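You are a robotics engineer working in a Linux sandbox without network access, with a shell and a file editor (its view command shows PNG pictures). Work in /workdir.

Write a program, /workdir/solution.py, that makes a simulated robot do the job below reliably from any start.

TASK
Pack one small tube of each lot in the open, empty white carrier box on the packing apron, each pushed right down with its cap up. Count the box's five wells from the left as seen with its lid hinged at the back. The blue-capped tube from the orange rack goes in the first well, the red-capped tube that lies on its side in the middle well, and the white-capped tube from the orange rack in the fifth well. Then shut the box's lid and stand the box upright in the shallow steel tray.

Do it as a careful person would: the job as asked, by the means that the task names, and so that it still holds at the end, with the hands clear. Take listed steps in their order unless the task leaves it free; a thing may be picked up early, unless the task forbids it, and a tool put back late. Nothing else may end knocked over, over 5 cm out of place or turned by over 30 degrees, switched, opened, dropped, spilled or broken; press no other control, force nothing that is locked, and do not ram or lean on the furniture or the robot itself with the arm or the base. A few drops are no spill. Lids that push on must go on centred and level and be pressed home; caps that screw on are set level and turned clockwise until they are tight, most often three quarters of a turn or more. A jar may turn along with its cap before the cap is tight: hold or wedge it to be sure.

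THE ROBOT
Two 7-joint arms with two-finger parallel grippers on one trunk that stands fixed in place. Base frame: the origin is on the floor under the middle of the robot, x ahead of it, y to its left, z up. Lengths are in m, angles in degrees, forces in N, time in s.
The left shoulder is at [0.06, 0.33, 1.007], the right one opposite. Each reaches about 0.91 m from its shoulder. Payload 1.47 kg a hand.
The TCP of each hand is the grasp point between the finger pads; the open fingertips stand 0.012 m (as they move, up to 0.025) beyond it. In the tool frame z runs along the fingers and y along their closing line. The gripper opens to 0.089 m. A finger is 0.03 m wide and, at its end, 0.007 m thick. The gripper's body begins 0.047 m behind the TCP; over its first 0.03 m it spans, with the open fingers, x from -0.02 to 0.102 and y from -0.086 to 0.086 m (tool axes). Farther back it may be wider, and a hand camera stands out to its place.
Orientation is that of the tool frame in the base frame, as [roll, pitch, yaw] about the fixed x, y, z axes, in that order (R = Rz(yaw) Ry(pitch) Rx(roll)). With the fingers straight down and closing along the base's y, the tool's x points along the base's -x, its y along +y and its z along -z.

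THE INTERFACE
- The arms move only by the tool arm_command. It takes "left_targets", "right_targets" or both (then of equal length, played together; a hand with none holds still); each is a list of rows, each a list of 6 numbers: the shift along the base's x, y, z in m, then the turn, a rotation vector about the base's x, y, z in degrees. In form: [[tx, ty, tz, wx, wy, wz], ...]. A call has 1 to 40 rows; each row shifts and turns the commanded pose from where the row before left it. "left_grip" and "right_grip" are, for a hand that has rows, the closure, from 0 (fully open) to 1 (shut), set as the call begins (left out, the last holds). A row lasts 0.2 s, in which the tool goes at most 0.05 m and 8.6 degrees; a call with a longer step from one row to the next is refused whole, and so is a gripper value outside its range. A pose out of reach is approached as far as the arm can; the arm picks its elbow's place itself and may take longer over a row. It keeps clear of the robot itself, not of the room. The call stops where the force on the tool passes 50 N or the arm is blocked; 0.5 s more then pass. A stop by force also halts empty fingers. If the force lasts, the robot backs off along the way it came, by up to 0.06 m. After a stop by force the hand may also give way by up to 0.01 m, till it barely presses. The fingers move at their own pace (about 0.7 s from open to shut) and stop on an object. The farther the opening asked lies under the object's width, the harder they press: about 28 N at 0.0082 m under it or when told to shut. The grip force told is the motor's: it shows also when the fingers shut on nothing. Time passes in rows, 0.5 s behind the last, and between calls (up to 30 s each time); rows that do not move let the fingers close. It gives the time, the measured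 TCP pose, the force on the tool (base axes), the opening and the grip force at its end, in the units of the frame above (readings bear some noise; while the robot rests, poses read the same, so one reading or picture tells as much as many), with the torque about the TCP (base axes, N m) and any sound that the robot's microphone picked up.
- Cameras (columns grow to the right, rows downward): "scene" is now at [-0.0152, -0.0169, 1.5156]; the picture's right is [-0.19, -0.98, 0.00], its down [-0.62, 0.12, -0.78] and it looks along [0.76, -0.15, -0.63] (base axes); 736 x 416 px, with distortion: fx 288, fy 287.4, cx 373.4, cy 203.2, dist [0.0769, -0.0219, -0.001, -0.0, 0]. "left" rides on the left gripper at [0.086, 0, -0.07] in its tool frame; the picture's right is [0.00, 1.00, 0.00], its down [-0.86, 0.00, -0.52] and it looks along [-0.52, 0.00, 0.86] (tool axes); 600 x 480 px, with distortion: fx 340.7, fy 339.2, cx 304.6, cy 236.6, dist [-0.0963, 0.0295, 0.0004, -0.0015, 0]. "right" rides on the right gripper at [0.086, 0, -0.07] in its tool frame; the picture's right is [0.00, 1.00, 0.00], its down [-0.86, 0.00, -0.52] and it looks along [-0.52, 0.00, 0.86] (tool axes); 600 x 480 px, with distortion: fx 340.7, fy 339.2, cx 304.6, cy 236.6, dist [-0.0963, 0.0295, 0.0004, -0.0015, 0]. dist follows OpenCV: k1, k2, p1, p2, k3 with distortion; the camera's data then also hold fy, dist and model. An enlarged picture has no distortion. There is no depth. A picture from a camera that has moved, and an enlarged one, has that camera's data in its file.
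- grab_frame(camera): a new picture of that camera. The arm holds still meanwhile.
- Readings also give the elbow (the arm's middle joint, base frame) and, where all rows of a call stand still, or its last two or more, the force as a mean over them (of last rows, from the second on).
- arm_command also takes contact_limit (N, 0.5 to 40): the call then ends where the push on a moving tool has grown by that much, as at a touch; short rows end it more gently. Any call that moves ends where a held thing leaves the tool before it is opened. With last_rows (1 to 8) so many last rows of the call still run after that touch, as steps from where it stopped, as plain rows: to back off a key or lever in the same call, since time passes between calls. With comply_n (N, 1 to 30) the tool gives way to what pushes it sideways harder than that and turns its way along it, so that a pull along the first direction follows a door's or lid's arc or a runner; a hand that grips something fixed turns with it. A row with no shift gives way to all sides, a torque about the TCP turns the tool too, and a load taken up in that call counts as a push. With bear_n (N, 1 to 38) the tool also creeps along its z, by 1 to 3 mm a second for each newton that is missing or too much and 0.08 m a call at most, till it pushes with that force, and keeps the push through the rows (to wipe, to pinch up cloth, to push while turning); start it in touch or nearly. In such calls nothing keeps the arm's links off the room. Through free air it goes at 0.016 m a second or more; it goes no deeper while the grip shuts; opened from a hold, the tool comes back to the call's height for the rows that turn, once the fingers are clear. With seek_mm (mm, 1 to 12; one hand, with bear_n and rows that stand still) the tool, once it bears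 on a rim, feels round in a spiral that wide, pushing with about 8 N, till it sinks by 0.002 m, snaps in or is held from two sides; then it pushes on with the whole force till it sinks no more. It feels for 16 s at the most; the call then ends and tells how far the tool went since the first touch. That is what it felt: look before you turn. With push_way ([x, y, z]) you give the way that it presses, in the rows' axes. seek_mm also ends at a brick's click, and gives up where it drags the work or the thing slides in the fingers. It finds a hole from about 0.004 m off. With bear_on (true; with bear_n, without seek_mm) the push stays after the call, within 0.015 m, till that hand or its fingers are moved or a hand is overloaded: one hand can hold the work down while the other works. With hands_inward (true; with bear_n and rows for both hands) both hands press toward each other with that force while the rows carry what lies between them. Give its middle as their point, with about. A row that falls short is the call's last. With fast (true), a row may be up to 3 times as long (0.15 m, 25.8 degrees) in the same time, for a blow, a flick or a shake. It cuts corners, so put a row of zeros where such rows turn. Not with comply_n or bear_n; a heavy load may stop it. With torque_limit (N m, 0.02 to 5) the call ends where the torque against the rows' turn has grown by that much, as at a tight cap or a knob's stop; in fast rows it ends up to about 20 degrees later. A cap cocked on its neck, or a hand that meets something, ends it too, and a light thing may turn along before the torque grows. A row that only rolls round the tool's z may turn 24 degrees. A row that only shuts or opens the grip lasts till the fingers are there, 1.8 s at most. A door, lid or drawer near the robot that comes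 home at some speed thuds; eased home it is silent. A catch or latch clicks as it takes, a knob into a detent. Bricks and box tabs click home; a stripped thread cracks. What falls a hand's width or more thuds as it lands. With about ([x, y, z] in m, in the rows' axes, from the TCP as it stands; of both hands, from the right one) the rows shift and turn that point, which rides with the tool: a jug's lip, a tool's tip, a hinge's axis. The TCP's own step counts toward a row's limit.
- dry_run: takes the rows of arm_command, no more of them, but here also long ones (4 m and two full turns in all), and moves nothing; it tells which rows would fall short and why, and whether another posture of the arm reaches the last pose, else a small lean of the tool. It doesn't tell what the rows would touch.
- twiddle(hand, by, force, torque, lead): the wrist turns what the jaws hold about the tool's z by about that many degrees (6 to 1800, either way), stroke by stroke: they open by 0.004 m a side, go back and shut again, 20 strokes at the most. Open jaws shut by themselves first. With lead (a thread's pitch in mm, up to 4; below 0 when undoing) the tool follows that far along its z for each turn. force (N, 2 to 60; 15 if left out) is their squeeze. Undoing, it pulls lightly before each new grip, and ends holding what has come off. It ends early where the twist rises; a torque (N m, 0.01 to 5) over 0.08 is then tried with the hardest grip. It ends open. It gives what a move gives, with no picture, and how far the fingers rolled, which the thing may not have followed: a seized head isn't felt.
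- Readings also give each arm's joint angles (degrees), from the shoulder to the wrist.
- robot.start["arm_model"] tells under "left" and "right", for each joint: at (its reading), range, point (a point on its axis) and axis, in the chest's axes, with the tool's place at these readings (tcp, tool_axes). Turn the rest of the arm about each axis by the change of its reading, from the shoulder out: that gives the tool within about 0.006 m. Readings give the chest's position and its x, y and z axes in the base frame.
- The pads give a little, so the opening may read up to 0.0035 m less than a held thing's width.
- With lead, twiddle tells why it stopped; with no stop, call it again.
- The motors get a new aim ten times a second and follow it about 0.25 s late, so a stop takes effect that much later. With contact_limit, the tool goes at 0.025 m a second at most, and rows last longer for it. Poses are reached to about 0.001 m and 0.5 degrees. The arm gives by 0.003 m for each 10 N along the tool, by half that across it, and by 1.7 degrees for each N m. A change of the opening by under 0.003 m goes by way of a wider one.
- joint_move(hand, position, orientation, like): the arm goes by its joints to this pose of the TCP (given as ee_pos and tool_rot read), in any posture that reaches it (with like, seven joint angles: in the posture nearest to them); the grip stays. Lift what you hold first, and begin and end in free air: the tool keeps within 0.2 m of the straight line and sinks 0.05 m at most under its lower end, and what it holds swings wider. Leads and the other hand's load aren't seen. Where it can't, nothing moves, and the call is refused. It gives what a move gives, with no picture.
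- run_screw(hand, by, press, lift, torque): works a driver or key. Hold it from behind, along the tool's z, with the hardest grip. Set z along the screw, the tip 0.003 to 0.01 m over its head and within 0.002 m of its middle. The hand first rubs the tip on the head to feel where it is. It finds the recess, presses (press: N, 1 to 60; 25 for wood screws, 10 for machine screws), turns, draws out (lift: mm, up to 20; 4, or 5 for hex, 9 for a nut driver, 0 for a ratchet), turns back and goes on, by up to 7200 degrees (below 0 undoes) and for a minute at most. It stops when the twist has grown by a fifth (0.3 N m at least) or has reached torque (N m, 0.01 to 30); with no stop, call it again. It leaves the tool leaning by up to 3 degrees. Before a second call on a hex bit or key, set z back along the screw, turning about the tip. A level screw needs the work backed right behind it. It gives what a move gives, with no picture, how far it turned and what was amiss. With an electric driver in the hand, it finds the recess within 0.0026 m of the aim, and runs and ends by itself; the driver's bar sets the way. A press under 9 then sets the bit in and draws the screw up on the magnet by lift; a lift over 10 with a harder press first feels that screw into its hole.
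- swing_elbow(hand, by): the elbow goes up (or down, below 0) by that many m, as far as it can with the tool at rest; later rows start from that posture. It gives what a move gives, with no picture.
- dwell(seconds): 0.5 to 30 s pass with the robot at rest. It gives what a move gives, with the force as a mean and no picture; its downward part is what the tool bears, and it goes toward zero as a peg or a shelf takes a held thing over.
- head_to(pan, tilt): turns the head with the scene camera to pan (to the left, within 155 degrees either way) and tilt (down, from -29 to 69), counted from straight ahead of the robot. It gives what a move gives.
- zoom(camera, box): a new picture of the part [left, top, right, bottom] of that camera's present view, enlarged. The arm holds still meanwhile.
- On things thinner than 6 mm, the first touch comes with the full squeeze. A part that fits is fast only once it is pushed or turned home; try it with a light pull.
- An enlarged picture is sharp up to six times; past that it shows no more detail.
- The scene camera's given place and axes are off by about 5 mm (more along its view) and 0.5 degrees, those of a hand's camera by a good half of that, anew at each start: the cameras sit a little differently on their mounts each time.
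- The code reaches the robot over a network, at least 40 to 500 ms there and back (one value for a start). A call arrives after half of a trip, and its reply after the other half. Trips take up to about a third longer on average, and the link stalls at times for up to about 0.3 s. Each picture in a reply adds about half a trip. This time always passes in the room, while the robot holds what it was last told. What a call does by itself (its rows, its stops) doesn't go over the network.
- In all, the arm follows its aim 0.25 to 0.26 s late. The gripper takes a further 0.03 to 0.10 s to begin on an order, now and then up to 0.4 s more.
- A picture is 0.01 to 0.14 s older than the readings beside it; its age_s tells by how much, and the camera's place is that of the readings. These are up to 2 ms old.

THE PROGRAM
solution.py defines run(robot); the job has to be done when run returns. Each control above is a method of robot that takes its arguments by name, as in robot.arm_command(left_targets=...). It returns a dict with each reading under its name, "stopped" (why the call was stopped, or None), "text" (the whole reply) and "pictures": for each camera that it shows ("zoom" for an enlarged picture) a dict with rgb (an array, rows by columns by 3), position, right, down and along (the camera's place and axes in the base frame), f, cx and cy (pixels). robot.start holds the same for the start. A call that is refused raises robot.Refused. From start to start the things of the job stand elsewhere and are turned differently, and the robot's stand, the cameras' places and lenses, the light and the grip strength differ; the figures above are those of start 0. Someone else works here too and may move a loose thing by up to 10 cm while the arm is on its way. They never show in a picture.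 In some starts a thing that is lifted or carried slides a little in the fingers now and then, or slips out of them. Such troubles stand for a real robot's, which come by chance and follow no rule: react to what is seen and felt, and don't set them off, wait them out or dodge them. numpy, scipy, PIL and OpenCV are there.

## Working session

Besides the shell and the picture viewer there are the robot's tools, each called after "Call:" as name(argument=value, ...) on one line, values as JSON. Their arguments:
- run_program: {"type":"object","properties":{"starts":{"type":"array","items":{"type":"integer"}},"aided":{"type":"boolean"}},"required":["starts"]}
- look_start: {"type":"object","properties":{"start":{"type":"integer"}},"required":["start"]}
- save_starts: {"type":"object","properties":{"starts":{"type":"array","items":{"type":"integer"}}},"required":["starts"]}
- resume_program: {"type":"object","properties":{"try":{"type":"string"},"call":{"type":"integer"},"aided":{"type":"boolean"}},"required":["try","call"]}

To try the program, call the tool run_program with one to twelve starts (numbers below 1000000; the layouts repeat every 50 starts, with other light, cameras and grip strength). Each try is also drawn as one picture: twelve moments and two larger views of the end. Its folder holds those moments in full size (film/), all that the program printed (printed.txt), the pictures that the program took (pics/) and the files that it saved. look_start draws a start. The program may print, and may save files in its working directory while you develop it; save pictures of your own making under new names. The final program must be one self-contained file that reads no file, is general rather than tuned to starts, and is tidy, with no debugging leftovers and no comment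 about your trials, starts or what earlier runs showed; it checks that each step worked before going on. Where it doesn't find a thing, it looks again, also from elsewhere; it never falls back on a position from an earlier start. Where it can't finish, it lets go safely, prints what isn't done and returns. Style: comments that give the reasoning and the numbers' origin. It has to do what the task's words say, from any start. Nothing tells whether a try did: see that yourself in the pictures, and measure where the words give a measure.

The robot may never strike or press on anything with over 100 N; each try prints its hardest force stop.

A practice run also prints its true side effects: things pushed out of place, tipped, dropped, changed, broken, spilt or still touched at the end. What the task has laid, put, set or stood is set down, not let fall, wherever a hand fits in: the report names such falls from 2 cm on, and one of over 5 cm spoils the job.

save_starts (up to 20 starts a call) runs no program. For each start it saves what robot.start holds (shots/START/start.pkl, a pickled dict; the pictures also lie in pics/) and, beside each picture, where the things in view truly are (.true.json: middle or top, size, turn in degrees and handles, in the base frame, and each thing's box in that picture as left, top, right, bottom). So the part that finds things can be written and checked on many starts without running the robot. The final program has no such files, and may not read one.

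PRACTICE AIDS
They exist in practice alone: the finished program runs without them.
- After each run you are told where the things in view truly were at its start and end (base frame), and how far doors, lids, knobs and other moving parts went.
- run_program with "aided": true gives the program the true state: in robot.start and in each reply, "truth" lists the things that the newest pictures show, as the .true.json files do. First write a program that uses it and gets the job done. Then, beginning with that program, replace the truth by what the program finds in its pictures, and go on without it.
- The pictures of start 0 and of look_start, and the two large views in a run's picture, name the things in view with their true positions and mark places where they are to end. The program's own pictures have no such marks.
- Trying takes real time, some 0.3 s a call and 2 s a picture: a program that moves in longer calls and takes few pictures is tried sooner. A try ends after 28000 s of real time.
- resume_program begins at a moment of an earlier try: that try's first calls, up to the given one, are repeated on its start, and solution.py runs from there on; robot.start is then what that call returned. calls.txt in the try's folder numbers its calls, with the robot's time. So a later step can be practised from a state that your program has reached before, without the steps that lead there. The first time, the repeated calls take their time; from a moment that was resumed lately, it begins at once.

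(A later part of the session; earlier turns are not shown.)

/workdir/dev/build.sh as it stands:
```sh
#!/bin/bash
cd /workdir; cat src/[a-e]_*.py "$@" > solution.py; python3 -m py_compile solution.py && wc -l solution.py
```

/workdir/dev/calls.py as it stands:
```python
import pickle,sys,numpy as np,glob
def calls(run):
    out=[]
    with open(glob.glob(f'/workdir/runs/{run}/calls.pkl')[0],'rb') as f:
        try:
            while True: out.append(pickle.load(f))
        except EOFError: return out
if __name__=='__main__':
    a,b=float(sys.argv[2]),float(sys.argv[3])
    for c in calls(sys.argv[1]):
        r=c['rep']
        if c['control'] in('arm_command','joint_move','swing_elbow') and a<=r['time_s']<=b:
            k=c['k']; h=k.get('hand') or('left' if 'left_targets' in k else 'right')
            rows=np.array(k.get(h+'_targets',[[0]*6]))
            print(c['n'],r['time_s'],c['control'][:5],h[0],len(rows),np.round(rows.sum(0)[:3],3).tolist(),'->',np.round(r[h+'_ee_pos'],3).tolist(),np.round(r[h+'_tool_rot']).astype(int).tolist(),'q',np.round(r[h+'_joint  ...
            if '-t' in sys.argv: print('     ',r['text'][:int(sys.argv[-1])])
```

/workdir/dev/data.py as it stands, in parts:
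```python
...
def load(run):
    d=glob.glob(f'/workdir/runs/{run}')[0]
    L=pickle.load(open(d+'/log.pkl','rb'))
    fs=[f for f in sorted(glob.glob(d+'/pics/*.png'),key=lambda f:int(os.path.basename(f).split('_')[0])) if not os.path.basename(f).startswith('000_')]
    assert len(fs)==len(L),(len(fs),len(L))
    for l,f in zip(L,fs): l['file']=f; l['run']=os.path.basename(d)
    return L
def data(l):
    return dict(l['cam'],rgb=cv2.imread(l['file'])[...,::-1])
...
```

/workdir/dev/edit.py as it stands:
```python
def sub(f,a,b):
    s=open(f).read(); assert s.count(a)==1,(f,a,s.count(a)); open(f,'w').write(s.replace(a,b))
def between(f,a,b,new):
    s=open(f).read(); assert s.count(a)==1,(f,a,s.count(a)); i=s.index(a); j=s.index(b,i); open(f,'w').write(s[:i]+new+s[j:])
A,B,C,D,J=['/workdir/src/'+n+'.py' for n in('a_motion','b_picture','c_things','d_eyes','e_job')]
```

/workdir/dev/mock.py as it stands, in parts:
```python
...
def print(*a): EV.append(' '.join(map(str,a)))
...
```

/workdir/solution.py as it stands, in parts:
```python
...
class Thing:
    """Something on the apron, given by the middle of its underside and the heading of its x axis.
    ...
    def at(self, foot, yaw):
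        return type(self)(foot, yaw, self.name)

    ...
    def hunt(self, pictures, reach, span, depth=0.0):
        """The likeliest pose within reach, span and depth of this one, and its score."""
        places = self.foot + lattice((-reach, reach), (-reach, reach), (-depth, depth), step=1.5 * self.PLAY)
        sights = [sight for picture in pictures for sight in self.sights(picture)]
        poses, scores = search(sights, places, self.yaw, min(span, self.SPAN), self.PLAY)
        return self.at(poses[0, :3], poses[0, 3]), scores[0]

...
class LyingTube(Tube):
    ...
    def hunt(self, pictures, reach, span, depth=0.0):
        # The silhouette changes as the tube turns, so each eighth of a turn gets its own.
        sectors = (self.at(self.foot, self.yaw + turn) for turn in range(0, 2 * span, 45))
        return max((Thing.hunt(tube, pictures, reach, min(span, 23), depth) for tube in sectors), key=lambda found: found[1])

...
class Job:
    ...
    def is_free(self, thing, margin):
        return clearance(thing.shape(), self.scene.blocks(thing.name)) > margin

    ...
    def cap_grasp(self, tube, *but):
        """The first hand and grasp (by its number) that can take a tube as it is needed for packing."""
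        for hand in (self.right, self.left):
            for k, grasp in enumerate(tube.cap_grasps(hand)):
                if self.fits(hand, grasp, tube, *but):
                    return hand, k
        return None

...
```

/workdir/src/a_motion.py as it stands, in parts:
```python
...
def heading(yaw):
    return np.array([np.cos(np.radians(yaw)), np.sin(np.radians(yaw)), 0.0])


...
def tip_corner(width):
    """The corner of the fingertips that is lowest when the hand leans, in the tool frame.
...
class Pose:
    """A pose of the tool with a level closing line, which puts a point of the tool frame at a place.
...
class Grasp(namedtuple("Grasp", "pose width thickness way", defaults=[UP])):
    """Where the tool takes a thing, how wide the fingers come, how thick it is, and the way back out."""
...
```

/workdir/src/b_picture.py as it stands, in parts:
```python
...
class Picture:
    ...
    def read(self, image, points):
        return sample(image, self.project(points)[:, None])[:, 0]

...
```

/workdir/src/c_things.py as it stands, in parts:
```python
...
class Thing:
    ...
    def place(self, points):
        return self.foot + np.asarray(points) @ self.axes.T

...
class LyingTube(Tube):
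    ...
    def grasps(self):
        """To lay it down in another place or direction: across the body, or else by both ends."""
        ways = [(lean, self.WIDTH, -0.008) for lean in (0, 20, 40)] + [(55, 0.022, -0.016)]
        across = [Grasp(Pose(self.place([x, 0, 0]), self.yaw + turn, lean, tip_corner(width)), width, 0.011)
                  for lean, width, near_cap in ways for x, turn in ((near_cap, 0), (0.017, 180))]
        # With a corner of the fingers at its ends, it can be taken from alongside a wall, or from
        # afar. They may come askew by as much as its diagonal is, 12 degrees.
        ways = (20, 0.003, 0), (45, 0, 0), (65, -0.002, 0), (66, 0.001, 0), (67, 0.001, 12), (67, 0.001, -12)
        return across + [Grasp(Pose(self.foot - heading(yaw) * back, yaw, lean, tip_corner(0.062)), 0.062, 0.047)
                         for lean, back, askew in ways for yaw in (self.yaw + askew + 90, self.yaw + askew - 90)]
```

Call:
run_program(starts=[151,152,155], aided=true)

```text
start 151: the program ran to its end; ended at 821 s after 433 calls; force stops 0; side effects: none; picture: runs/031_start151/film.png
truly, at the start (base frame, m): small tube middle [0.757, -0.186, 0.846], turned -90.0 degrees; first well of the carrier box in dial pocket 4 top [0.645, 0.098, 0.822], turned -1.0 degrees; racked small tube middle [0.757, -0.108, 0.846], turned -90.0 degrees; last well of the carrier box in dial pocket 4 top [0.705, 0.096, 0.822], turned -1.0 degrees; red-capped old-lot tube middle [0.653, 0.003, 0.826], turned 0.0 degrees; box lid middle [0.675, 0.114, 0.883], turned to 120.0 degrees (shut 0.0, open 115.0); carrier box middle [0.675, 0.097, 0.845], turned -1.0 degrees; steel tray middle [0.577, -0.357, 0.828], turned -107.0 degrees;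 top drawer middle [0.592, 0.14, 0.655], slid to 0.0 (shut 0.0, open 0.34); check button middle [0.795, 0.399, 0.895], slid to -0.0 (shut 0.0, open 0.004)
truly, at the end (base frame, m): small tube middle [0.583, -0.328, 0.849], turned -116.0 degrees; first well of the carrier box in dial pocket 4 top [0.583, -0.329, 0.826], turned -107.0 degrees; racked small tube middle [0.565, -0.385, 0.849], turned -132.0 degrees; last well of the carrier box in dial pocket 4 top [0.566, -0.386, 0.826], turned -107.0 degrees; red-capped old-lot tube middle [0.575, -0.358, 0.849], turned -38.0 degrees; middle well of the carrier box in dial pocket 4 top [0.575, -0.358, 0.826], turned -107.0 degrees; box lid middle [0.572, -0.357, 0.875], turned to 0.0 degrees (shut 0.0, open 115.0); carrier box middle [0.575, -0.358, 0.849], turned -107.0 degrees; steel tray middle [0.577, -0.357, 0.828], turned -107.0 degrees; print button middle [0.763, -0.565, 0.9], slid to -0.0 (shut 0.0, open 0.004); index button middle [0.795, 0.463, 0.895], slid to -0.0 (shut 0.0, open 0.004); check button middle [0.795, 0.399, 0.895], slid to -0.0 (shut 0.0, open 0.004); reset button middle [0.795, 0.527, 0.895], slid to -0.0 (shut 0.0, open 0.004); emergency stop button middle [0.8, 0.591, 0.916], slid to 0.0 (shut 0.0, open 0.007); label printer middle [0.801, -0.535, 0.857], turned -90.0 degrees; printer lid middle [0.841, -0.535, 0.902], turned to -0.0 degrees (shut 0.0, open 105.0)
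truly, parts that move: box lid turns from 0 (shut) to 115 (open) degrees: 120 at the start, -0 to 120.3 on the way, 0 at the end; top drawer slides from 0 (shut) to 340 (open) mm: 0 at the start, 0 to 0 on the way, 0 at the end; check button slides from 0 (shut) to 4 (open) mm: -0 at the start, -0 to -0 on the way, -0 at the end; check scale tare button slides from 0 (shut) to 2 (open) mm: -0 at the start, -0 to -0 on the way, -0 at the end; print button slides from 0 (shut) to 4 (open) mm: -0 at the start, -0 to -0 on the way, -0 at the end; printer lid turns from 0 (shut) to 105 (open) degrees: -0 at the start, -0 to -0 on the way, -0 at the end; box lid turns from 0 (shut) to 115 (open) degrees: 120 at the start, 120 to 120 on the way, 120 at the end; box lid turns from 0 (shut) to 115 (open) degrees: -0 at the start, -0 to -0 on the way, -0 at the end
228 Trouble: the red tube cannot be grasped where it is
398 Trouble: the left arm was stopped: stopped in row 1 (left hand): the held thing left the tool; the commanded p
821 Done: the three tubes are packed, and the shut box stands in the tray.

start 152: the program ran to its end; ended at 897 s after 467 calls; force stops 0; side effects: none; picture: runs/031_start152/film.png
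truly, at the start (base frame, m): small tube middle [0.807, -0.186, 0.846], turned -90.0 degrees; first well of the carrier box in dial pocket 4 top [0.683, 0.077, 0.822], turned 56.0 degrees; racked small tube middle [0.807, -0.108, 0.846], turned -90.0 degrees; last well of the carrier box in dial pocket 4 top [0.717, 0.127, 0.822], turned 56.0 degrees; red-capped old-lot tube middle [0.703, 0.003, 0.826], turned 0.0 degrees; middle well of the carrier box in dial pocket 4 top [0.7, 0.102, 0.822], turned 56.0 degrees; box lid middle [0.686, 0.111, 0.883], turned to 120.0 degrees (shut 0.0, open 115.0); carrier box middle [0.7, 0.102, 0.845], turned 56.0 degrees; steel tray middle [0.632, -0.402, 0.828], turned 54.0 degrees
truly, at the end (base frame, m): small tube middle [0.648, -0.377, 0.849], turned -132.0 degrees; first well of the carrier box in dial pocket 4 top [0.649, -0.377, 0.826], turned -127.0 degrees; racked small tube middle [0.613, -0.425, 0.849], turned -149.0 degrees; last well of the carrier box in dial pocket 4 top [0.613, -0.425, 0.826], turned -127.0 degrees; red-capped old-lot tube middle [0.631, -0.401, 0.849], turned -48.0 degrees; middle well of the carrier box in dial pocket 4 top [0.631, -0.401, 0.826], turned -127.0 degrees; box lid middle [0.629, -0.4, 0.875], turned to 0.1 degrees (shut 0.0, open 115.0); carrier box middle [0.631, -0.401, 0.849], turned -127.0 degrees; steel tray middle [0.632, -0.402, 0.828], turned 54.0 degrees; print button middle [0.813, -0.565, 0.9], slid to -0.0 (shut 0.0, open 0.004); index button middle [0.846, 0.463, 0.895], slid to -0.0 (shut 0.0, open 0.004); check button middle [0.846, 0.398, 0.895], slid to -0.0 (shut 0.0, open 0.004); reset button middle [0.846, 0.527, 0.895], slid to -0.0 (shut 0.0, open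 0.004); emergency stop button middle [0.85, 0.591, 0.916], slid to 0.0 (shut 0.0, open 0.007); label printer middle [0.851, -0.535, 0.857], turned -90.0 degrees; printer lid middle [0.891, -0.535, 0.902], turned to -0.0 degrees (shut 0.0, open 105.0)
truly, parts that move: box lid turns from 0 (shut) to 115 (open) degrees: 120 at the start, -0 to 120.3 on the way, 0.1 at the end; print button slides from 0 (shut) to 4 (open) mm: -0 at the start, -0 to -0 on the way, -0 at the end; printer lid turns from 0 (shut) to 105 (open) degrees: -0 at the start, -0 to -0 on the way, -0 at the end; box lid turns from 0 (shut) to 115 (open) degrees: 120 at the start, 120 to 120 on the way, 120 at the end; top drawer slides from 0 (shut) to 340 (open) mm: 0 at the start, 0 to 0 on the way, 0 at the end; check button slides from 0 (shut) to 4 (open) mm: -0 at the start, -0 to -0 on the way, -0 at the end; box lid turns from 0 (shut) to 115 (open) degrees: -0 at the start, -0 to -0 on the way, -0 at the end; index button slides from 0 (shut) to 4 (open) mm: -0 at the start, -0 to -0 on the way, -0 at the end
235 Trouble: the red tube cannot be grasped where it is
351 Trouble: the red tube cannot be grasped where it is
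452 Trouble: the left fingers stopped at 0.0341 m, not 0.047 m
896 Done: the three tubes are packed, and the shut box stands in the tray.

start 155: the program ran to its end; ended at 855 s after 485 calls; force stops 0; side effects: none; picture: runs/031_start155/film.png
truly, at the start (base frame, m): small tube middle [0.757, -0.236, 0.846], turned -90.0 degrees; first well of the carrier box in dial pocket 4 top [0.662, 0.06, 0.822], turned 42.0 degrees; racked small tube middle [0.757, -0.158, 0.846], turned -90.0 degrees; last well of the carrier box in dial pocket 4 top [0.706, 0.1, 0.822], turned 42.0 degrees; red-capped old-lot tube middle [0.653, -0.047, 0.826], turned 0.0 degrees; middle well of the carrier box in dial pocket 4 top [0.684, 0.08, 0.822], turned 42.0 degrees; box lid middle [0.673, 0.093, 0.883], turned to 120.0 degrees (shut 0.0, open 115.0); carrier box middle [0.684, 0.08, 0.845], turned 42.0 degrees; steel tray middle [0.559, -0.09, 0.828], turned 98.0 degrees
truly, at the end (base frame, m): small tube middle [0.554, -0.063, 0.849], turned -82.0 degrees; first well of the carrier box in dial pocket 4 top [0.553, -0.062, 0.826], turned -81.0 degrees; racked small tube middle [0.562, -0.121, 0.849], turned -96.0 degrees; last well of the carrier box in dial pocket 4 top [0.562, -0.122, 0.826], turned -81.0 degrees; red-capped old-lot tube middle [0.559, -0.092, 0.849], turned -10.0 degrees; middle well of the carrier box in dial pocket 4 top [0.558, -0.092, 0.826], turned -81.0 degrees; box lid middle [0.556, -0.092, 0.875], turned to 0.0 degrees (shut 0.0, open 115.0); carrier box middle [0.558, -0.092, 0.849], turned -81.0 degrees; steel tray middle [0.56, -0.09, 0.828], turned 98.0 degrees; reset button middle [0.795, 0.477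, 0.895], slid to -0.0 (shut 0.0, open 0.004); index button middle [0.795, 0.413, 0.895], slid to -0.0 (shut 0.0, open 0.004); emergency stop button middle [0.8, 0.541, 0.916], slid to 0.0 (shut 0.0, open 0.007); print button middle [0.763, -0.615, 0.9], slid to -0.0 (shut 0.0, open 0.004); check button middle [0.795, 0.349, 0.895], slid to -0.0 (shut 0.0, open 0.004); label printer middle [0.801, -0.585, 0.857], turned -90.0 degrees; printer lid middle [0.841, -0.585, 0.902], turned to -0.0 degrees (shut 0.0, open 105.0)
truly, parts that move: box lid turns from 0 (shut) to 115 (open) degrees: 120 at the start, -0 to 120.4 on the way, 0 at the end; check button slides from 0 (shut) to 4 (open) mm: -0 at the start, -0 to -0 on the way, -0 at the end; index button slides from 0 (shut) to 4 (open) mm: -0 at the start, -0 to -0 on the way, -0 at the end; print button slides from 0 (shut) to 4 (open) mm: -0 at the start, -0 to -0 on the way, -0 at the end; printer lid turns from 0 (shut) to 105 (open) degrees: -0 at the start, -0 to -0 on the way, -0 at the end; check scale tare button slides from 0 (shut) to 2 (open) mm: -0 at the start, -0 to -0 on the way, -0 at the end; box lid turns from 0 (shut) to 115 (open) degrees: 120 at the start, 120 to 120 on the way, 120 at the end; top drawer slides from 0 (shut) to 340 (open) mm: 0 at the start, 0 to 0 on the way, 0 at the end
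190 Trouble: the red tube cannot be grasped where it is
340 Trouble: the right arm was stopped: stopped in row 8 (right hand): the arm was blocked; the commanded pose is 
439 Trouble: the right fingers stopped at 0.0339 m, not 0.047 m
855 Done: the three tubes are packed, and the shut box stands in the tray.
```

```bash
cd /workdir; for r in 031_start151 031_start152 031_start155; do echo == $r; grep -n "FORCE\|took\|PRINT\|   at \|SET_DOWN\|STOP\|move/confirm.*Lying" runs/$r/say.txt | awk '$2+0<520 || $1~/:/' | cut -c1-190 | awk '/PICK|INSERT/{exit} {print}' | uniq -f3 | head -48; done
```

```text
== 031_start151
31:  95.0    took left box opening 0.0788 yaw 89 lean 0 twist 110
32: 100.3    SET_DOWN left [0.545, 0.04, 0.867] yaw 0 lean 0 twist 31 [43.9, 24.2, -14.9, 101.8, 7.2, 55.1, 26.3]
39: 124.4    took left box opening 0.0785 yaw 0 lean 25 twist 31
40: 129.7    SET_DOWN left [0.612, -0.17, 0.867] yaw 0 lean 25 twist 42 [23.5, 57.3, 43.2, 63.2, -62.6, 63.2, 73.0]
56: 196.2 FORCE [6]
58: 202.1    #25 _pick/move/confirm/recognise LyingTube red [0.653, 0.003, 0.82] -96 share 0.93 looks True n1 err [-0.33  0.47] -96.3 tilt 88 z 0.826
59: 202.1    #25 _pick/move/confirm/recognise LyingTube red [0.655, -0.001, 0.82] -97 share 0.24 looks False n1 err [ 1.87 -3.93] -96.5 tilt 88 z 0.826
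61: 214.5    took left red opening 0.0125 yaw -96 lean 55 twist -70
62: 217.3    SET_DOWN left [0.64, 0.018, 0.847] yaw -97 lean 55 twist -69 [11.9, 42.3, 2.1, 86.8, 63.3, 63.4, -120.7]
64: 223.7    #26 _pick/move/confirm/recognise LyingTube red [0.637, -0.01, 0.82] -97 share 0.91 looks True n1 err [-0.09 -0.22] -96.2 tilt 88 z 0.826
65: 223.7    #26 _pick/move/confirm/recognise LyingTube red [0.637, -0.01, 0.82] -98 share 0.91 looks True n1 err [-0.17 -0.21] -96.5 tilt 88 z 0.826
66: 228.0 FORCE [7]
68: 228.0 PRINT Trouble: the red tube cannot be grasped where it is
69: 228.0    at attempt > work > _pick > move
99: 311.8 FORCE [14, 15]
101: 317.4    #44 _pick/move/confirm/recognise LyingTube red [0.637, -0.01, 0.82] -98 share 0.93 looks True n1 err [-0.26 -0.06] -96.9 tilt 88 z 0.826
102: 317.4    #44 _pick/move/confirm/recognise LyingTube red [0.636, -0.012, 0.82] -98 share 0.43 looks True n1 err [-0.58 -2.45] -96.8 tilt 88 z 0.826
104: 329.7    took left red opening 0.0469 yaw -8 lean 66 twist 23
105: 332.4    SET_DOWN left [0.632, 0.002, 0.842] yaw -8 lean 66 twist 22 [-98.6, -56.0, 132.8, 119.9, 27.7, -31.9, 28.9]
107: 338.7    #45 _pick/move/confirm/recognise LyingTube red [0.649, -0.0, 0.82] -98 share 0.92 looks True n1 err [-0.39  0.54] -97.2 tilt 88 z 0.826
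108: 338.7    #45 _pick/move/confirm/recognise LyingTube red [0.646, -0.0, 0.82] -95 share 0.48 looks True n1 err [-3.3   0.85] -94.2 tilt 88 z 0.826
109: 344.1 FORCE [16, 17]
111: 349.6    #46 _pick/move/confirm/recognise LyingTube red [0.648, -0.0, 0.82] -98 share 0.80 looks True n1 err [-1.13  0.86] -97.1 tilt 88 z 0.826
114: 362.4    took right red opening 0.0479 yaw 4 lean 67 twist -26
115: 364.9    SET_DOWN right [0.65, -0.001, 0.842] yaw 4 lean 67 twist -25 [-96.6, -62.0, 128.7, 115.0, 31.5, -26.7, 31.9]
117: 371.4    #47 _pick/move/confirm/recognise LyingTube red [0.664, 0.0, 0.82] -98 share 0.78 looks True n1 err [-0.78  0.41] -94.0 tilt 88 z 0.826
118: 371.4    #47 _pick/move/confirm/recognise LyingTube red [0.664, 0.0, 0.82] -98 share 0.78 looks True n1 err [-0.77  0.42] -94.0 tilt 88 z 0.826
119: 377.6 FORCE [18, 19]
121: 383.2    #48 _pick/move/confirm/recognise LyingTube red [0.665, -0.0, 0.82] -98 share 0.92 looks True n1 err [-0.15 -0.19] -94.1 tilt 88 z 0.826
122: 383.2    #48 _pick/move/confirm/recognise LyingTube red [0.665, -0.0, 0.82] -98 share 0.91 looks True n1 err [-0.15 -0.19] -94.1 tilt 88 z 0.826
124: 398.3 STOP stopped in row 1 (left hand): the held thing left the tool; the commanded pose is now the measured one
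125: 398.3 PRINT Trouble: the left arm was stopped: stopped in row 1 (left hand): the held thing left the tool; the commanded pose is now the measured one
126: 398.3    at attempt > work > _pick > move > take > grip > send
163: 506.4    took right blue opening 0.0128 yaw 4 lean 30 twist -8
180: 582.7    took left red opening 0.0127 yaw -70 lean 60 twist -42
194: 648.7    took right box opening 0.0789 yaw -0 lean 0 twist -16
195: 652.9    SET_DOWN right [0.629, -0.0, 0.867] yaw 0 lean 0 twist -30 [13.4, 45.7, 26.5, 70.1, -20.4, 68.7, 40.4]
204: 680.4    took right white opening 0.0123 yaw 10 lean 30 twist -8
218: 744.9    took left box opening 0.0216 yaw -90 lean 55 twist -64
226: 791.0    took right box opening 0.0218 yaw 89 lean 15 twist 60
229: 800.8    SET_DOWN right [0.573, -0.363, 0.876] yaw 73 lean 15 twist 77 [-26.2, 10.9, 18.0, 115.2, 14.2, 53.4, -90.0]
237: 821.2 PRINT Done: the three tubes are packed, and the shut box stands in the tray.
== 031_start152
31:  95.1    took left box opening 0.0791 yaw -34 lean 12 twist -14
32: 103.9    SET_DOWN left [0.573, 0.04, 0.867] yaw -180 lean 12 twist -151 [8.5, 40.0, 27.1, 78.5, -11.3, 75.7, -144.6]
39: 131.5    took left box opening 0.0783 yaw 0 lean 25 twist 29
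40: 135.9    SET_DOWN left [0.655, -0.1, 0.867] yaw 0 lean 25 twist 36 [15.4, 52.5, 39.8, 70.6, -58.3, 56.3, 67.9]
56: 201.3 FORCE [6]
58: 207.1    #25 _pick/move/confirm/recognise LyingTube red [0.703, 0.003, 0.82] -96 share 0.92 looks True n1 err [-0.47  0.46] -96.2 tilt 88 z 0.826
59: 207.1    #25 _pick/move/confirm/recognise LyingTube red [0.703, 0.003, 0.82] -96 share 0.91 looks True n1 err [-0.49  0.44] -96.2 tilt 88 z 0.826
61: 221.8    took left red opening 0.0126 yaw -96 lean 55 twist -71
62: 224.2    SET_DOWN left [0.724, 0.038, 0.847] yaw -97 lean 55 twist -73 [7.3, 60.5, 3.9, 56.1, 55.3, 71.8, -110.0]
64: 230.6    #26 _pick/move/confirm/recognise LyingTube red [0.721, 0.01, 0.82] -97 share 0.91 looks True n1 err [0.45 0.09] -96.5 tilt 88 z 0.826
65: 230.6    #26 _pick/move/confirm/recognise LyingTube red [0.721, 0.01, 0.82] -97 share 0.89 looks True n1 err [0.42 0.09] -96.5 tilt 88 z 0.826
66: 235.4 FORCE [7]
68: 235.4 PRINT Trouble: the red tube cannot be grasped where it is
69: 235.4    at attempt > work > _pick > move
99: 319.0 FORCE [14, 15]
101: 324.6    #44 _pick/move/confirm/recognise LyingTube red [0.721, 0.01, 0.82] -97 share 0.90 looks True n1 err [-0.03  0.22] -97.4 tilt 88 z 0.826
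102: 324.6    #44 _pick/move/confirm/recognise LyingTube red [0.721, 0.01, 0.82] -97 share 0.90 looks True n1 err [-0.03  0.21] -97.4 tilt 88 z 0.826
104: 336.5    took left red opening 0.0471 yaw -7 lean 66 twist 19
105: 339.0    SET_DOWN left [0.697, 0.022, 0.842] yaw -7 lean 66 twist 19 [-108.7, -60.0, 132.1, 110.3, 17.3, -29.5, 35.7]
107: 345.4    #45 _pick/move/confirm/recognise LyingTube red [0.714, 0.02, 0.82] -97 share 0.89 looks True n1 err [-0.89 -0.05] -96.7 tilt 88 z 0.826
108: 345.4    #45 _pick/move/confirm/recognise LyingTube red [0.711, 0.02, 0.82] -94 share 0.49 looks True n1 err [-3.75  0.2 ] -93.6 tilt 88 z 0.826
109: 350.9 FORCE [16, 17]
111: 350.9 PRINT Trouble: the red tube cannot be grasped where it is
112: 350.9    at attempt > work > _pick > move
142: 434.9 FORCE [18, 19]
144: 440.3    #63 _pick/move/confirm/recognise LyingTube red [0.714, 0.02, 0.82] -97 share 0.93 looks True n1 err [-0.63 -0.17] -96.7 tilt 88 z 0.826
145: 440.3    #63 _pick/move/confirm/recognise LyingTube red [0.714, 0.02, 0.82] -97 share 0.92 looks True n1 err [-0.63 -0.16] -96.7 tilt 88 z 0.826
147: 451.7 PRINT Trouble: the left fingers stopped at 0.0341 m, not 0.047 m
148: 451.7    at attempt > work > _pick > move > take > grip
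185: 558.3    took right blue opening 0.0128 yaw 3 lean 30 twist -8
202: 632.0    took left red opening 0.0124 yaw -82 lean 60 twist -58
220: 719.5    took right box opening 0.0793 yaw 0 lean 12 twist -21
221: 722.9    SET_DOWN right [0.675, -0.0, 0.867] yaw 0 lean 12 twist -28 [12.4, 46.0, 26.8, 72.8, -30.2, 57.0, 45.0]
230: 749.9    took right white opening 0.0126 yaw 9 lean 30 twist -8
244: 816.9    took left box opening 0.0214 yaw -90 lean 55 twist -65
252: 864.0    took right box opening 0.0218 yaw 91 lean 15 twist 63
255: 875.4    SET_DOWN right [0.627, -0.406, 0.876] yaw 54 lean 15 twist 61 [-32.5, 19.5, 22.8, 105.9, 8.2, 49.8, -70.2]
263: 896.5 PRINT Done: the three tubes are packed, and the shut box stands in the tray.
== 031_start155
31:  91.2    took left box opening 0.0780 yaw -48 lean 12 twist -26
32:  98.7    SET_DOWN left [0.54, 0.04, 0.867] yaw -180 lean 12 twist -149 [6.7, 33.6, 28.4, 88.9, -9.2, 71.5, -143.8]
39: 123.4    took left box opening 0.0780 yaw 1 lean 0 twist 32
40: 126.8    SET_DOWN left [0.625, 0.05, 0.867] yaw 0 lean 0 twist 26 [0.2, 41.3, 36.7, 82.1, -25.9, 65.0, 41.4]
56: 189.8 FORCE [6]
58: 189.8 PRINT Trouble: the red tube cannot be grasped where it is
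59: 189.8    at attempt > work > _pick > move
87: 264.8 FORCE [7]
89: 269.4    #41 _pick/move/confirm/recognise LyingTube red [0.653, -0.046, 0.82] -96 share 0.79 looks True n1 err [-0.38  0.55] -96.5 tilt 88 z 0.826
90: 269.4    #41 _pick/move/confirm/recognise LyingTube red [0.653, -0.046, 0.82] -96 share 0.79 looks True n1 err [-0.38  0.54] -96.5 tilt 88 z 0.826
92: 282.1    took right red opening 0.0098 yaw 84 lean 55 twist 60
93: 284.4    SET_DOWN right [0.667, -0.099, 0.847] yaw 84 lean 55 twist 63 [8.2, 38.1, -2.1, 94.0, 70.1, 59.8, -122.4]
95: 290.5    #42 _pick/move/confirm/recognise LyingTube red [0.67, -0.072, 0.82] -96 share 0.77 looks True n1 err [ 0.22 -0.1 ] -97.0 tilt 88 z 0.826
96: 290.5    #42 _pick/move/confirm/recognise LyingTube red [0.67, -0.071, 0.82] -96 share 0.58 looks True n1 err [0.38 1.49] -97.1 tilt 88 z 0.826
97: 294.5 FORCE [14, 15]
99: 299.1    #43 _pick/move/confirm/recognise LyingTube red [0.67, -0.072, 0.82] -96 share 0.90 looks True n1 err [-0.42  0.15] -97.3 tilt 88 z 0.826
100: 299.1    #43 _pick/move/confirm/recognise LyingTube red [0.67, -0.072, 0.82] -96 share 0.91 looks True n1 err [-0.41  0.15] -97.3 tilt 88 z 0.826
102: 308.9    took right red opening 0.0473 yaw -6 lean 66 twist -30
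103: 312.4    SET_DOWN right [0.667, -0.056, 0.842] yaw 24 lean 66 twist -0 [-121.8, -52.4, 135.4, 120.2, -13.5, -51.7, 40.4]
105: 318.6    #44 _pick/move/confirm/recognise LyingTube red [0.683, -0.049, 0.82] -66 share 0.89 looks True n1 err [-0.25  0.07] -96.6 tilt 88 z 0.826
106: 318.6    #44 _pick/move/confirm/recognise LyingTube red [0.68, -0.05, 0.82] -64 share 0.40 looks True n1 err [-3.22 -1.31] -95.2 tilt 88 z 0.826
107: 323.6 FORCE [16, 17]
110: 329.0    #45 _pick/move/confirm/recognise LyingTube red [0.683, -0.049, 0.82] -66 share 0.84 looks True n1 err [-0.26  0.11] -96.7 tilt 88 z 0.826
112: 339.8 STOP stopped in row 8 (right hand): the arm was blocked; the commanded pose is now the measured one
113: 339.8 PRINT Trouble: the right arm was stopped: stopped in row 8 (right hand): the arm was blocked; the commanded pose is now the measured one
114: 339.8    at attempt > work > _pick > move > take > shift > send
142: 423.5 FORCE [18, 19]
144: 428.1    #62 _pick/move/confirm/recognise LyingTube red [0.683, -0.049, 0.82] -66 share 0.92 looks True n1 err [-0.29  0.01] -96.6 tilt 88 z 0.826
145: 428.1    #62 _pick/move/confirm/recognise LyingTube red [0.683, -0.049, 0.82] -66 share 0.90 looks True n1 err [-0.27  0.01] -96.6 tilt 88 z 0.826
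147: 439.0 PRINT Trouble: the right fingers stopped at 0.0339 m, not 0.047 m
148: 439.0    at attempt > work > _pick > move > take > grip
181: 540.3    took right blue opening 0.0128 yaw -0 lean 30 twist -8
195: 599.3    #87 _pick/pick/lay_ready/move/confirm/recognise LyingTube red [0.689, -0.055, 0.82] -60 share 0.76 looks True n1 err [-0.   -0.19] -95.9 tilt 88 z 0.826
196: 599.3    #87 _pick/pick/lay_ready/move/confirm/recognise LyingTube red [0.689, -0.055, 0.82] -60 share 0.76 looks True n1 err [-0.   -0.18] -95.9 tilt 88 z 0.826
198: 612.6    took right red opening 0.0101 yaw -60 lean 20 twist -84
199: 619.9    SET_DOWN right [0.651, -0.052, 0.848] yaw 90 lean 20 twist 65 [-27.3, 68.1, 76.2, 83.1, -52.3, 64.8, -43.5]
201: 625.7    #88 _pick/pick/lay_ready/move/confirm/recognise LyingTube red [0.651, -0.049, 0.82] 91 share 0.86 looks True n1 err [-0.38  0.63] -96.1 tilt 88 z 0.826
208: 646.0    took right red opening 0.0125 yaw 91 lean 60 twist 68
224: 710.1    took right white opening 0.0128 yaw 6 lean 30 twist -8
238: 773.3    took left box opening 0.0213 yaw -90 lean 55 twist -68
246: 826.3    took left box opening 0.0216 yaw -91 lean 15 twist -65
249: 833.1    SET_DOWN left [0.558, -0.084, 0.876] yaw -82 lean 15 twist -42 [24.3, 30.7, 15.3, 89.5, 3.8, 49.9, -47.2]
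257: 854.7 PRINT Done: the three tubes are packed, and the shut box stands in the tray.
```

```bash
cd /workdir; python3 dev/calls.py 031_start155 329 345 | cut -c1-260; python3 - <<'EOF'
import pickle
f=open('/workdir/runs/031_start155/calls.pkl','rb')
while True:
    try: c=pickle.load(f)
    except EOFError: break
    r=c['rep']
    if 333<r.get('time_s',0)<342: print(r['time_s'],r['right_elbow'],r['right_joint angles'],r['right_contact_force'],r['right_torque'],r['right_ee_pos'],r['text'][:200].replace('\n',' '))
EOF
```

```text
165 333.6 arm_c r 6 [0.002, 0.001, -0.08] -> [0.673, -0.057, 0.86] [-179, -67, 36] q [-12, 49, 36, 120, -15, -43, -23] el [0.31, -0.36, 1.17] 
166 334.3 arm_c r 1 [-0.001, 0.0, -0.001] -> [0.672, -0.058, 0.86] [-179, -67, 36] q [-12, 49, 36, 120, -14, -43, -23] el [0.31, -0.36, 1.17] 
167 335.1 arm_c r 1 [-0.001, 0.0, -0.001] -> [0.672, -0.058, 0.859] [-179, -67, 36] q [-12, 50, 35, 120, -14, -43, -23] el [0.31, -0.35, 1.17] 
168 335.8 arm_c r 1 [-0.001, 0.0, 0.0] -> [0.672, -0.058, 0.859] [-179, -67, 36] q [-12, 50, 35, 120, -14, -43, -23] el [0.31, -0.35, 1.17] 
169 336.6 arm_c r 1 [-0.001, 0.0, 0.0] -> [0.671, -0.057, 0.859] [-179, -67, 36] q [-12, 49, 35, 120, -14, -43, -23] el [0.31, -0.35, 1.17] 
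170 337.7 arm_c r 3 [0.001, 0.0, -0.012] -> [0.672, -0.057, 0.847] [180, -67, 36] q [-11, 51, 34, 119, -14, -44, -24] el [0.32, -0.35, 1.16] 
171 339.8 arm_c r 8 [0.0, 0.0, -0.008] -> [0.674, -0.057, 0.848] [179, -68, 37] q [-10, 51, 34, 119, -13, -45, -24] el [0.32, -0.35, 1.16] stopped in row 8 (right hand): the arm was blocked; the comm
172 340.5 arm_c l 1 [0.0, 0.0, 0.0] -> [0.5, 0.46, 1.05] [-180, -35, 0] q [-21, -26, 1, 141, 22, 33, -34] el [-0.02, 0.3, 1.29] 
173 341.5 arm_c r 1 [0.0, 0.0, 0.0] -> [0.674, -0.057, 0.849] [178, -68, 38] q [-11, 51, 34, 119, -14, -45, -24] el [0.32, -0.35, 1.16] 
174 343.2 arm_c r 6 [-0.038, -0.027, 0.019] -> [0.636, -0.084, 0.865] [179, -68, 37] q [-16, 44, 35, 130, -15, -48, -22] el [0.3, -0.36, 1.19] 
175 344.8 arm_c r 5 [0.0, 0.0, 0.125] -> [0.635, -0.085, 0.988] [179, -67, 37] q [-26, 24, 45, 133, -20, -34, -7] el [0.21, -0.36, 1.26] 
333.6 [0.3116, -0.3576, 1.1655] [-12.5, 49.4, 35.5, 119.6, -14.6, -42.6, -22.7] [-0.2, 1.6, -0.7] [-0.01, 0.02, 0.03] [0.6734, -0.0574, 0.8599] time_s: 333.6 left_ee_pos: [0.4999, 0.46, 1.0499] left_tool_rot: [-180.0, -34.9, -0.1] left_contact_force: [0.0, -0.3, -0.2] left_torque: [0.01, 0.0, 0.01] left_opening: 0.0888 left_grip_force: 0.0 le
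334.3 [0.3116, -0.3576, 1.1655] [-12.5, 49.4, 35.5, 119.9, -14.5, -42.7, -22.7] [-0.2, -0.1, 0.6] [0.01, -0.01, 0.0] [0.6723, -0.0576, 0.8597] time_s: 334.3 left_ee_pos: [0.4999, 0.46, 1.0499] left_tool_rot: [-180.0, -34.9, -0.1] left_contact_force: [-0.2, 0.1, -0.8] left_torque: [0.01, 0.0, -0.01] left_opening: 0.0888 left_grip_force: 0.1 l
335.1 [0.3095, -0.3535, 1.1663] [-12.5, 49.5, 35.4, 119.8, -14.5, -42.8, -22.7] [0.5, 0.5, 0.6] [-0.05, -0.02, 0.01] [0.6725, -0.0575, 0.8587] time_s: 335.1 left_ee_pos: [0.4999, 0.46, 1.0499] left_tool_rot: [-180.0, -34.9, -0.1] left_contact_force: [0.0, -0.1, 0.6] left_torque: [0.02, 0.01, -0.03] left_opening: 0.0888 left_grip_force: 0.1 l
335.8 [0.3095, -0.3535, 1.1663] [-12.5, 49.5, 35.4, 119.8, -14.5, -42.8, -22.7] [-0.7, -0.5, -0.8] [0.01, -0.02, 0.0] [0.6725, -0.0576, 0.8587] time_s: 335.8 left_ee_pos: [0.4999, 0.46, 1.0499] left_tool_rot: [-180.0, -34.9, -0.1] left_contact_force: [-0.7, -0.5, 0.7] left_torque: [0.01, 0.0, -0.01] left_opening: 0.0888 left_grip_force: 0.0 l
336.6 [0.3095, -0.3535, 1.1663] [-12.4, 49.4, 35.4, 120.1, -14.4, -43.0, -22.7] [-0.1, -0.2, 0.7] [-0.02, 0.0, -0.02] [0.6708, -0.0573, 0.8588] time_s: 336.6 left_ee_pos: [0.5, 0.46, 1.0499] left_tool_rot: [-180.0, -34.9, -0.1] left_contact_force: [0.3, 0.3, 0.1] left_torque: [0.03, 0.01, 0.01] left_opening: 0.0888 left_grip_force: 0.1 left_j
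337.7 [0.3168, -0.351, 1.156] [-11.0, 50.9, 34.3, 119.3, -13.5, -44.2, -23.7] [0.0, -0.5, 0.2] [0.03, 0.02, 0.03] [0.6716, -0.0573, 0.8467] time_s: 337.7 left_ee_pos: [0.4999, 0.46, 1.0499] left_tool_rot: [-180.0, -34.9, -0.1] left_contact_force: [-0.5, -0.1, 0.7] left_torque: [0.03, 0.01, 0.01] left_opening: 0.0888 left_grip_force: 0.1 l
339.8 [0.3181, -0.3484, 1.156] [-10.5, 51.3, 34.0, 118.7, -13.4, -44.9, -24.1] [0.2, 0.0, -0.8] [-0.03, 0.01, 0.02] [0.6736, -0.0568, 0.8478] time_s: 339.8 left_ee_pos: [0.4996, 0.4601, 1.05] left_tool_rot: [-180.0, -34.9, -0.1] left_contact_force: [0.6, -0.5, 0.8] left_torque: [0.03, -0.01, -0.02] left_opening: 0.0888 left_grip_force: 0.0 
340.5 [0.3181, -0.3484, 1.156] [-10.6, 51.3, 34.0, 118.7, -13.5, -44.9, -24.1] [0.2, -0.1, 0.1] [-0.03, -0.03, 0.05] [0.6736, -0.0568, 0.8479] time_s: 340.5 left_ee_pos: [0.4996, 0.46, 1.0501] left_tool_rot: [-180.0, -35.0, -0.1] left_contact_force: [-0.6, -0.2, 0.2] left_mean force: [-0.36, 0.15, -0.09] left_torque: [-0.01, -0.01, -0.01] le
341.5 [0.3181, -0.3484, 1.156] [-10.6, 51.3, 34.0, 118.8, -13.6, -45.1, -24.1] [0.1, -0.1, 0.7] [-0.03, -0.03, 0.02] [0.6735, -0.0566, 0.849] time_s: 341.5 left_ee_pos: [0.4996, 0.46, 1.0501] left_tool_rot: [-180.0, -35.0, -0.1] left_contact_force: [-0.1, 0.0, -0.3] left_mean force: [-0.19, -0.4, 0.02] left_torque: [0.0, 0.01, 0.02] left_op
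```

```bash
cd /workdir; cat > /tmp/e4.py <<'EOF'
exec(open('/workdir/dev/edit.py').read())
s=open(C).read(); i=s.index('        ways = [(lean, self.WIDTH, -0.008)')
s=s[:i]+'''        ways = [(lean, self.WIDTH, -0.008) for lean in (0, 20, 40)] + [(55, 0.022, -0.016)]
        across = [Grasp(Pose(self.place([x, 0, 0]), self.yaw + turn, lean, tip_corner(width)), width, 0.012)
                  for lean, width, near_cap in ways for x, turn in ((near_cap, 0), (0.017, 180))]
        # With a corner of the fingers at its ends, it can be taken from alongside a wall, or from afar.
        ways = (20, 0.003), (45, 0.0), (65, -0.002), (66, 0.001)
        return across + [Grasp(Pose(self.foot - heading(yaw) * back, yaw, lean, tip_corner(0.062)), 0.062, 0.047)
                         for lean, back in ways for yaw in (self.yaw + 90, self.yaw - 90)]
'''
open(C,'w').write(s)
EOF
python3 /tmp/e4.py; grep -h "took .* red opening" runs/0[23]*/say.txt | awk '{print $6, $10}' | sort | awk '$1<0.02' | (head -4; echo; tail -4); awk 'length>120{print FILENAME": "FNR": "length": "$0}' src/*.py
```

```text
0.0097 0
0.0098 55
0.0099 0
0.0099 0

src/a_motion.py: 224: 123:             least = min(least, *(joints - self.range[:, 0]), *(self.range[:, 1] - joints), *(60 - np.abs(joints - before)))
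src/b_picture.py: 33: 121:         self.given_axes = Rotation.from_matrix(np.column_stack([data["right"], data["down"], data["along"]])).as_matrix()
src/c_things.py: 241: 125:         return max((Thing.hunt(tube, pictures, reach, min(span, 23), depth) for tube in sectors), key=lambda found: found[1])
src/e_job.py: 226: 124:             return self.is_free(goal, 0.035) and all(self.cap_grasp(goal.at(goal.foot + miss, goal.yaw)) for miss in misses)
```

```bash
cd /workdir; cat > /tmp/e5.py <<'EOF'
exec(open('/workdir/dev/edit.py').read())
sub(A,"            least = min(least, *(joints - self.range[:, 0]), *(self.range[:, 1] - joints), *(60 - np.abs(joints - before)))\n",
"            least = min(least, np.min([joints - self.range[:, 0], self.range[:, 1] - joints, 60 - np.abs(joints - before)]))\n" if 0 else
"            spare = joints - self.range[:, 0], self.range[:, 1] - joints, 60 - np.abs(joints - before)\n            least = min(least, np.min(spare))\n")
sub(B,'''        self.given_axes = Rotation.from_matrix(np.column_stack([data["right"], data["down"], data["along"]])).as_matrix()
''','''        axes = np.column_stack([data["right"], data["down"], data["along"]])
        self.given_axes = Rotation.from_matrix(axes).as_matrix()  # made square again after rounding
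''')
sub(C,'''        return max((Thing.hunt(tube, pictures, reach, min(span, 23), depth) for tube in sectors), key=lambda found: found[1])
''','''        finds = (Thing.hunt(tube, pictures, reach, min(span, 23), depth) for tube in sectors)
        return max(finds, key=lambda found: found[1])
''')
sub(J,'''            return self.is_free(goal, 0.035) and all(self.cap_grasp(goal.at(goal.foot + miss, goal.yaw)) for miss in misses)
''','''            landings = (goal.at(goal.foot + miss, goal.yaw) for miss in misses)
            return self.is_free(goal, 0.035) and all(map(self.cap_grasp, landings))
''')
EOF
python3 /tmp/e5.py; awk 'length>120{print FILENAME": "FNR": "length": "$0}' src/*.py; timeout 500 python3 dev/mock.py 0 8; dev/build.sh; python3 -m pyflakes solution.py 2>&1 | head; grep -n -i "trial\|start [0-9]\|earlier run\|debug\|open(" solution.py; cp solution.py dev/final_v1.py
```

```text
8 ok, 0 failed
1696 solution.py
python3.13: No module named pyflakes
```

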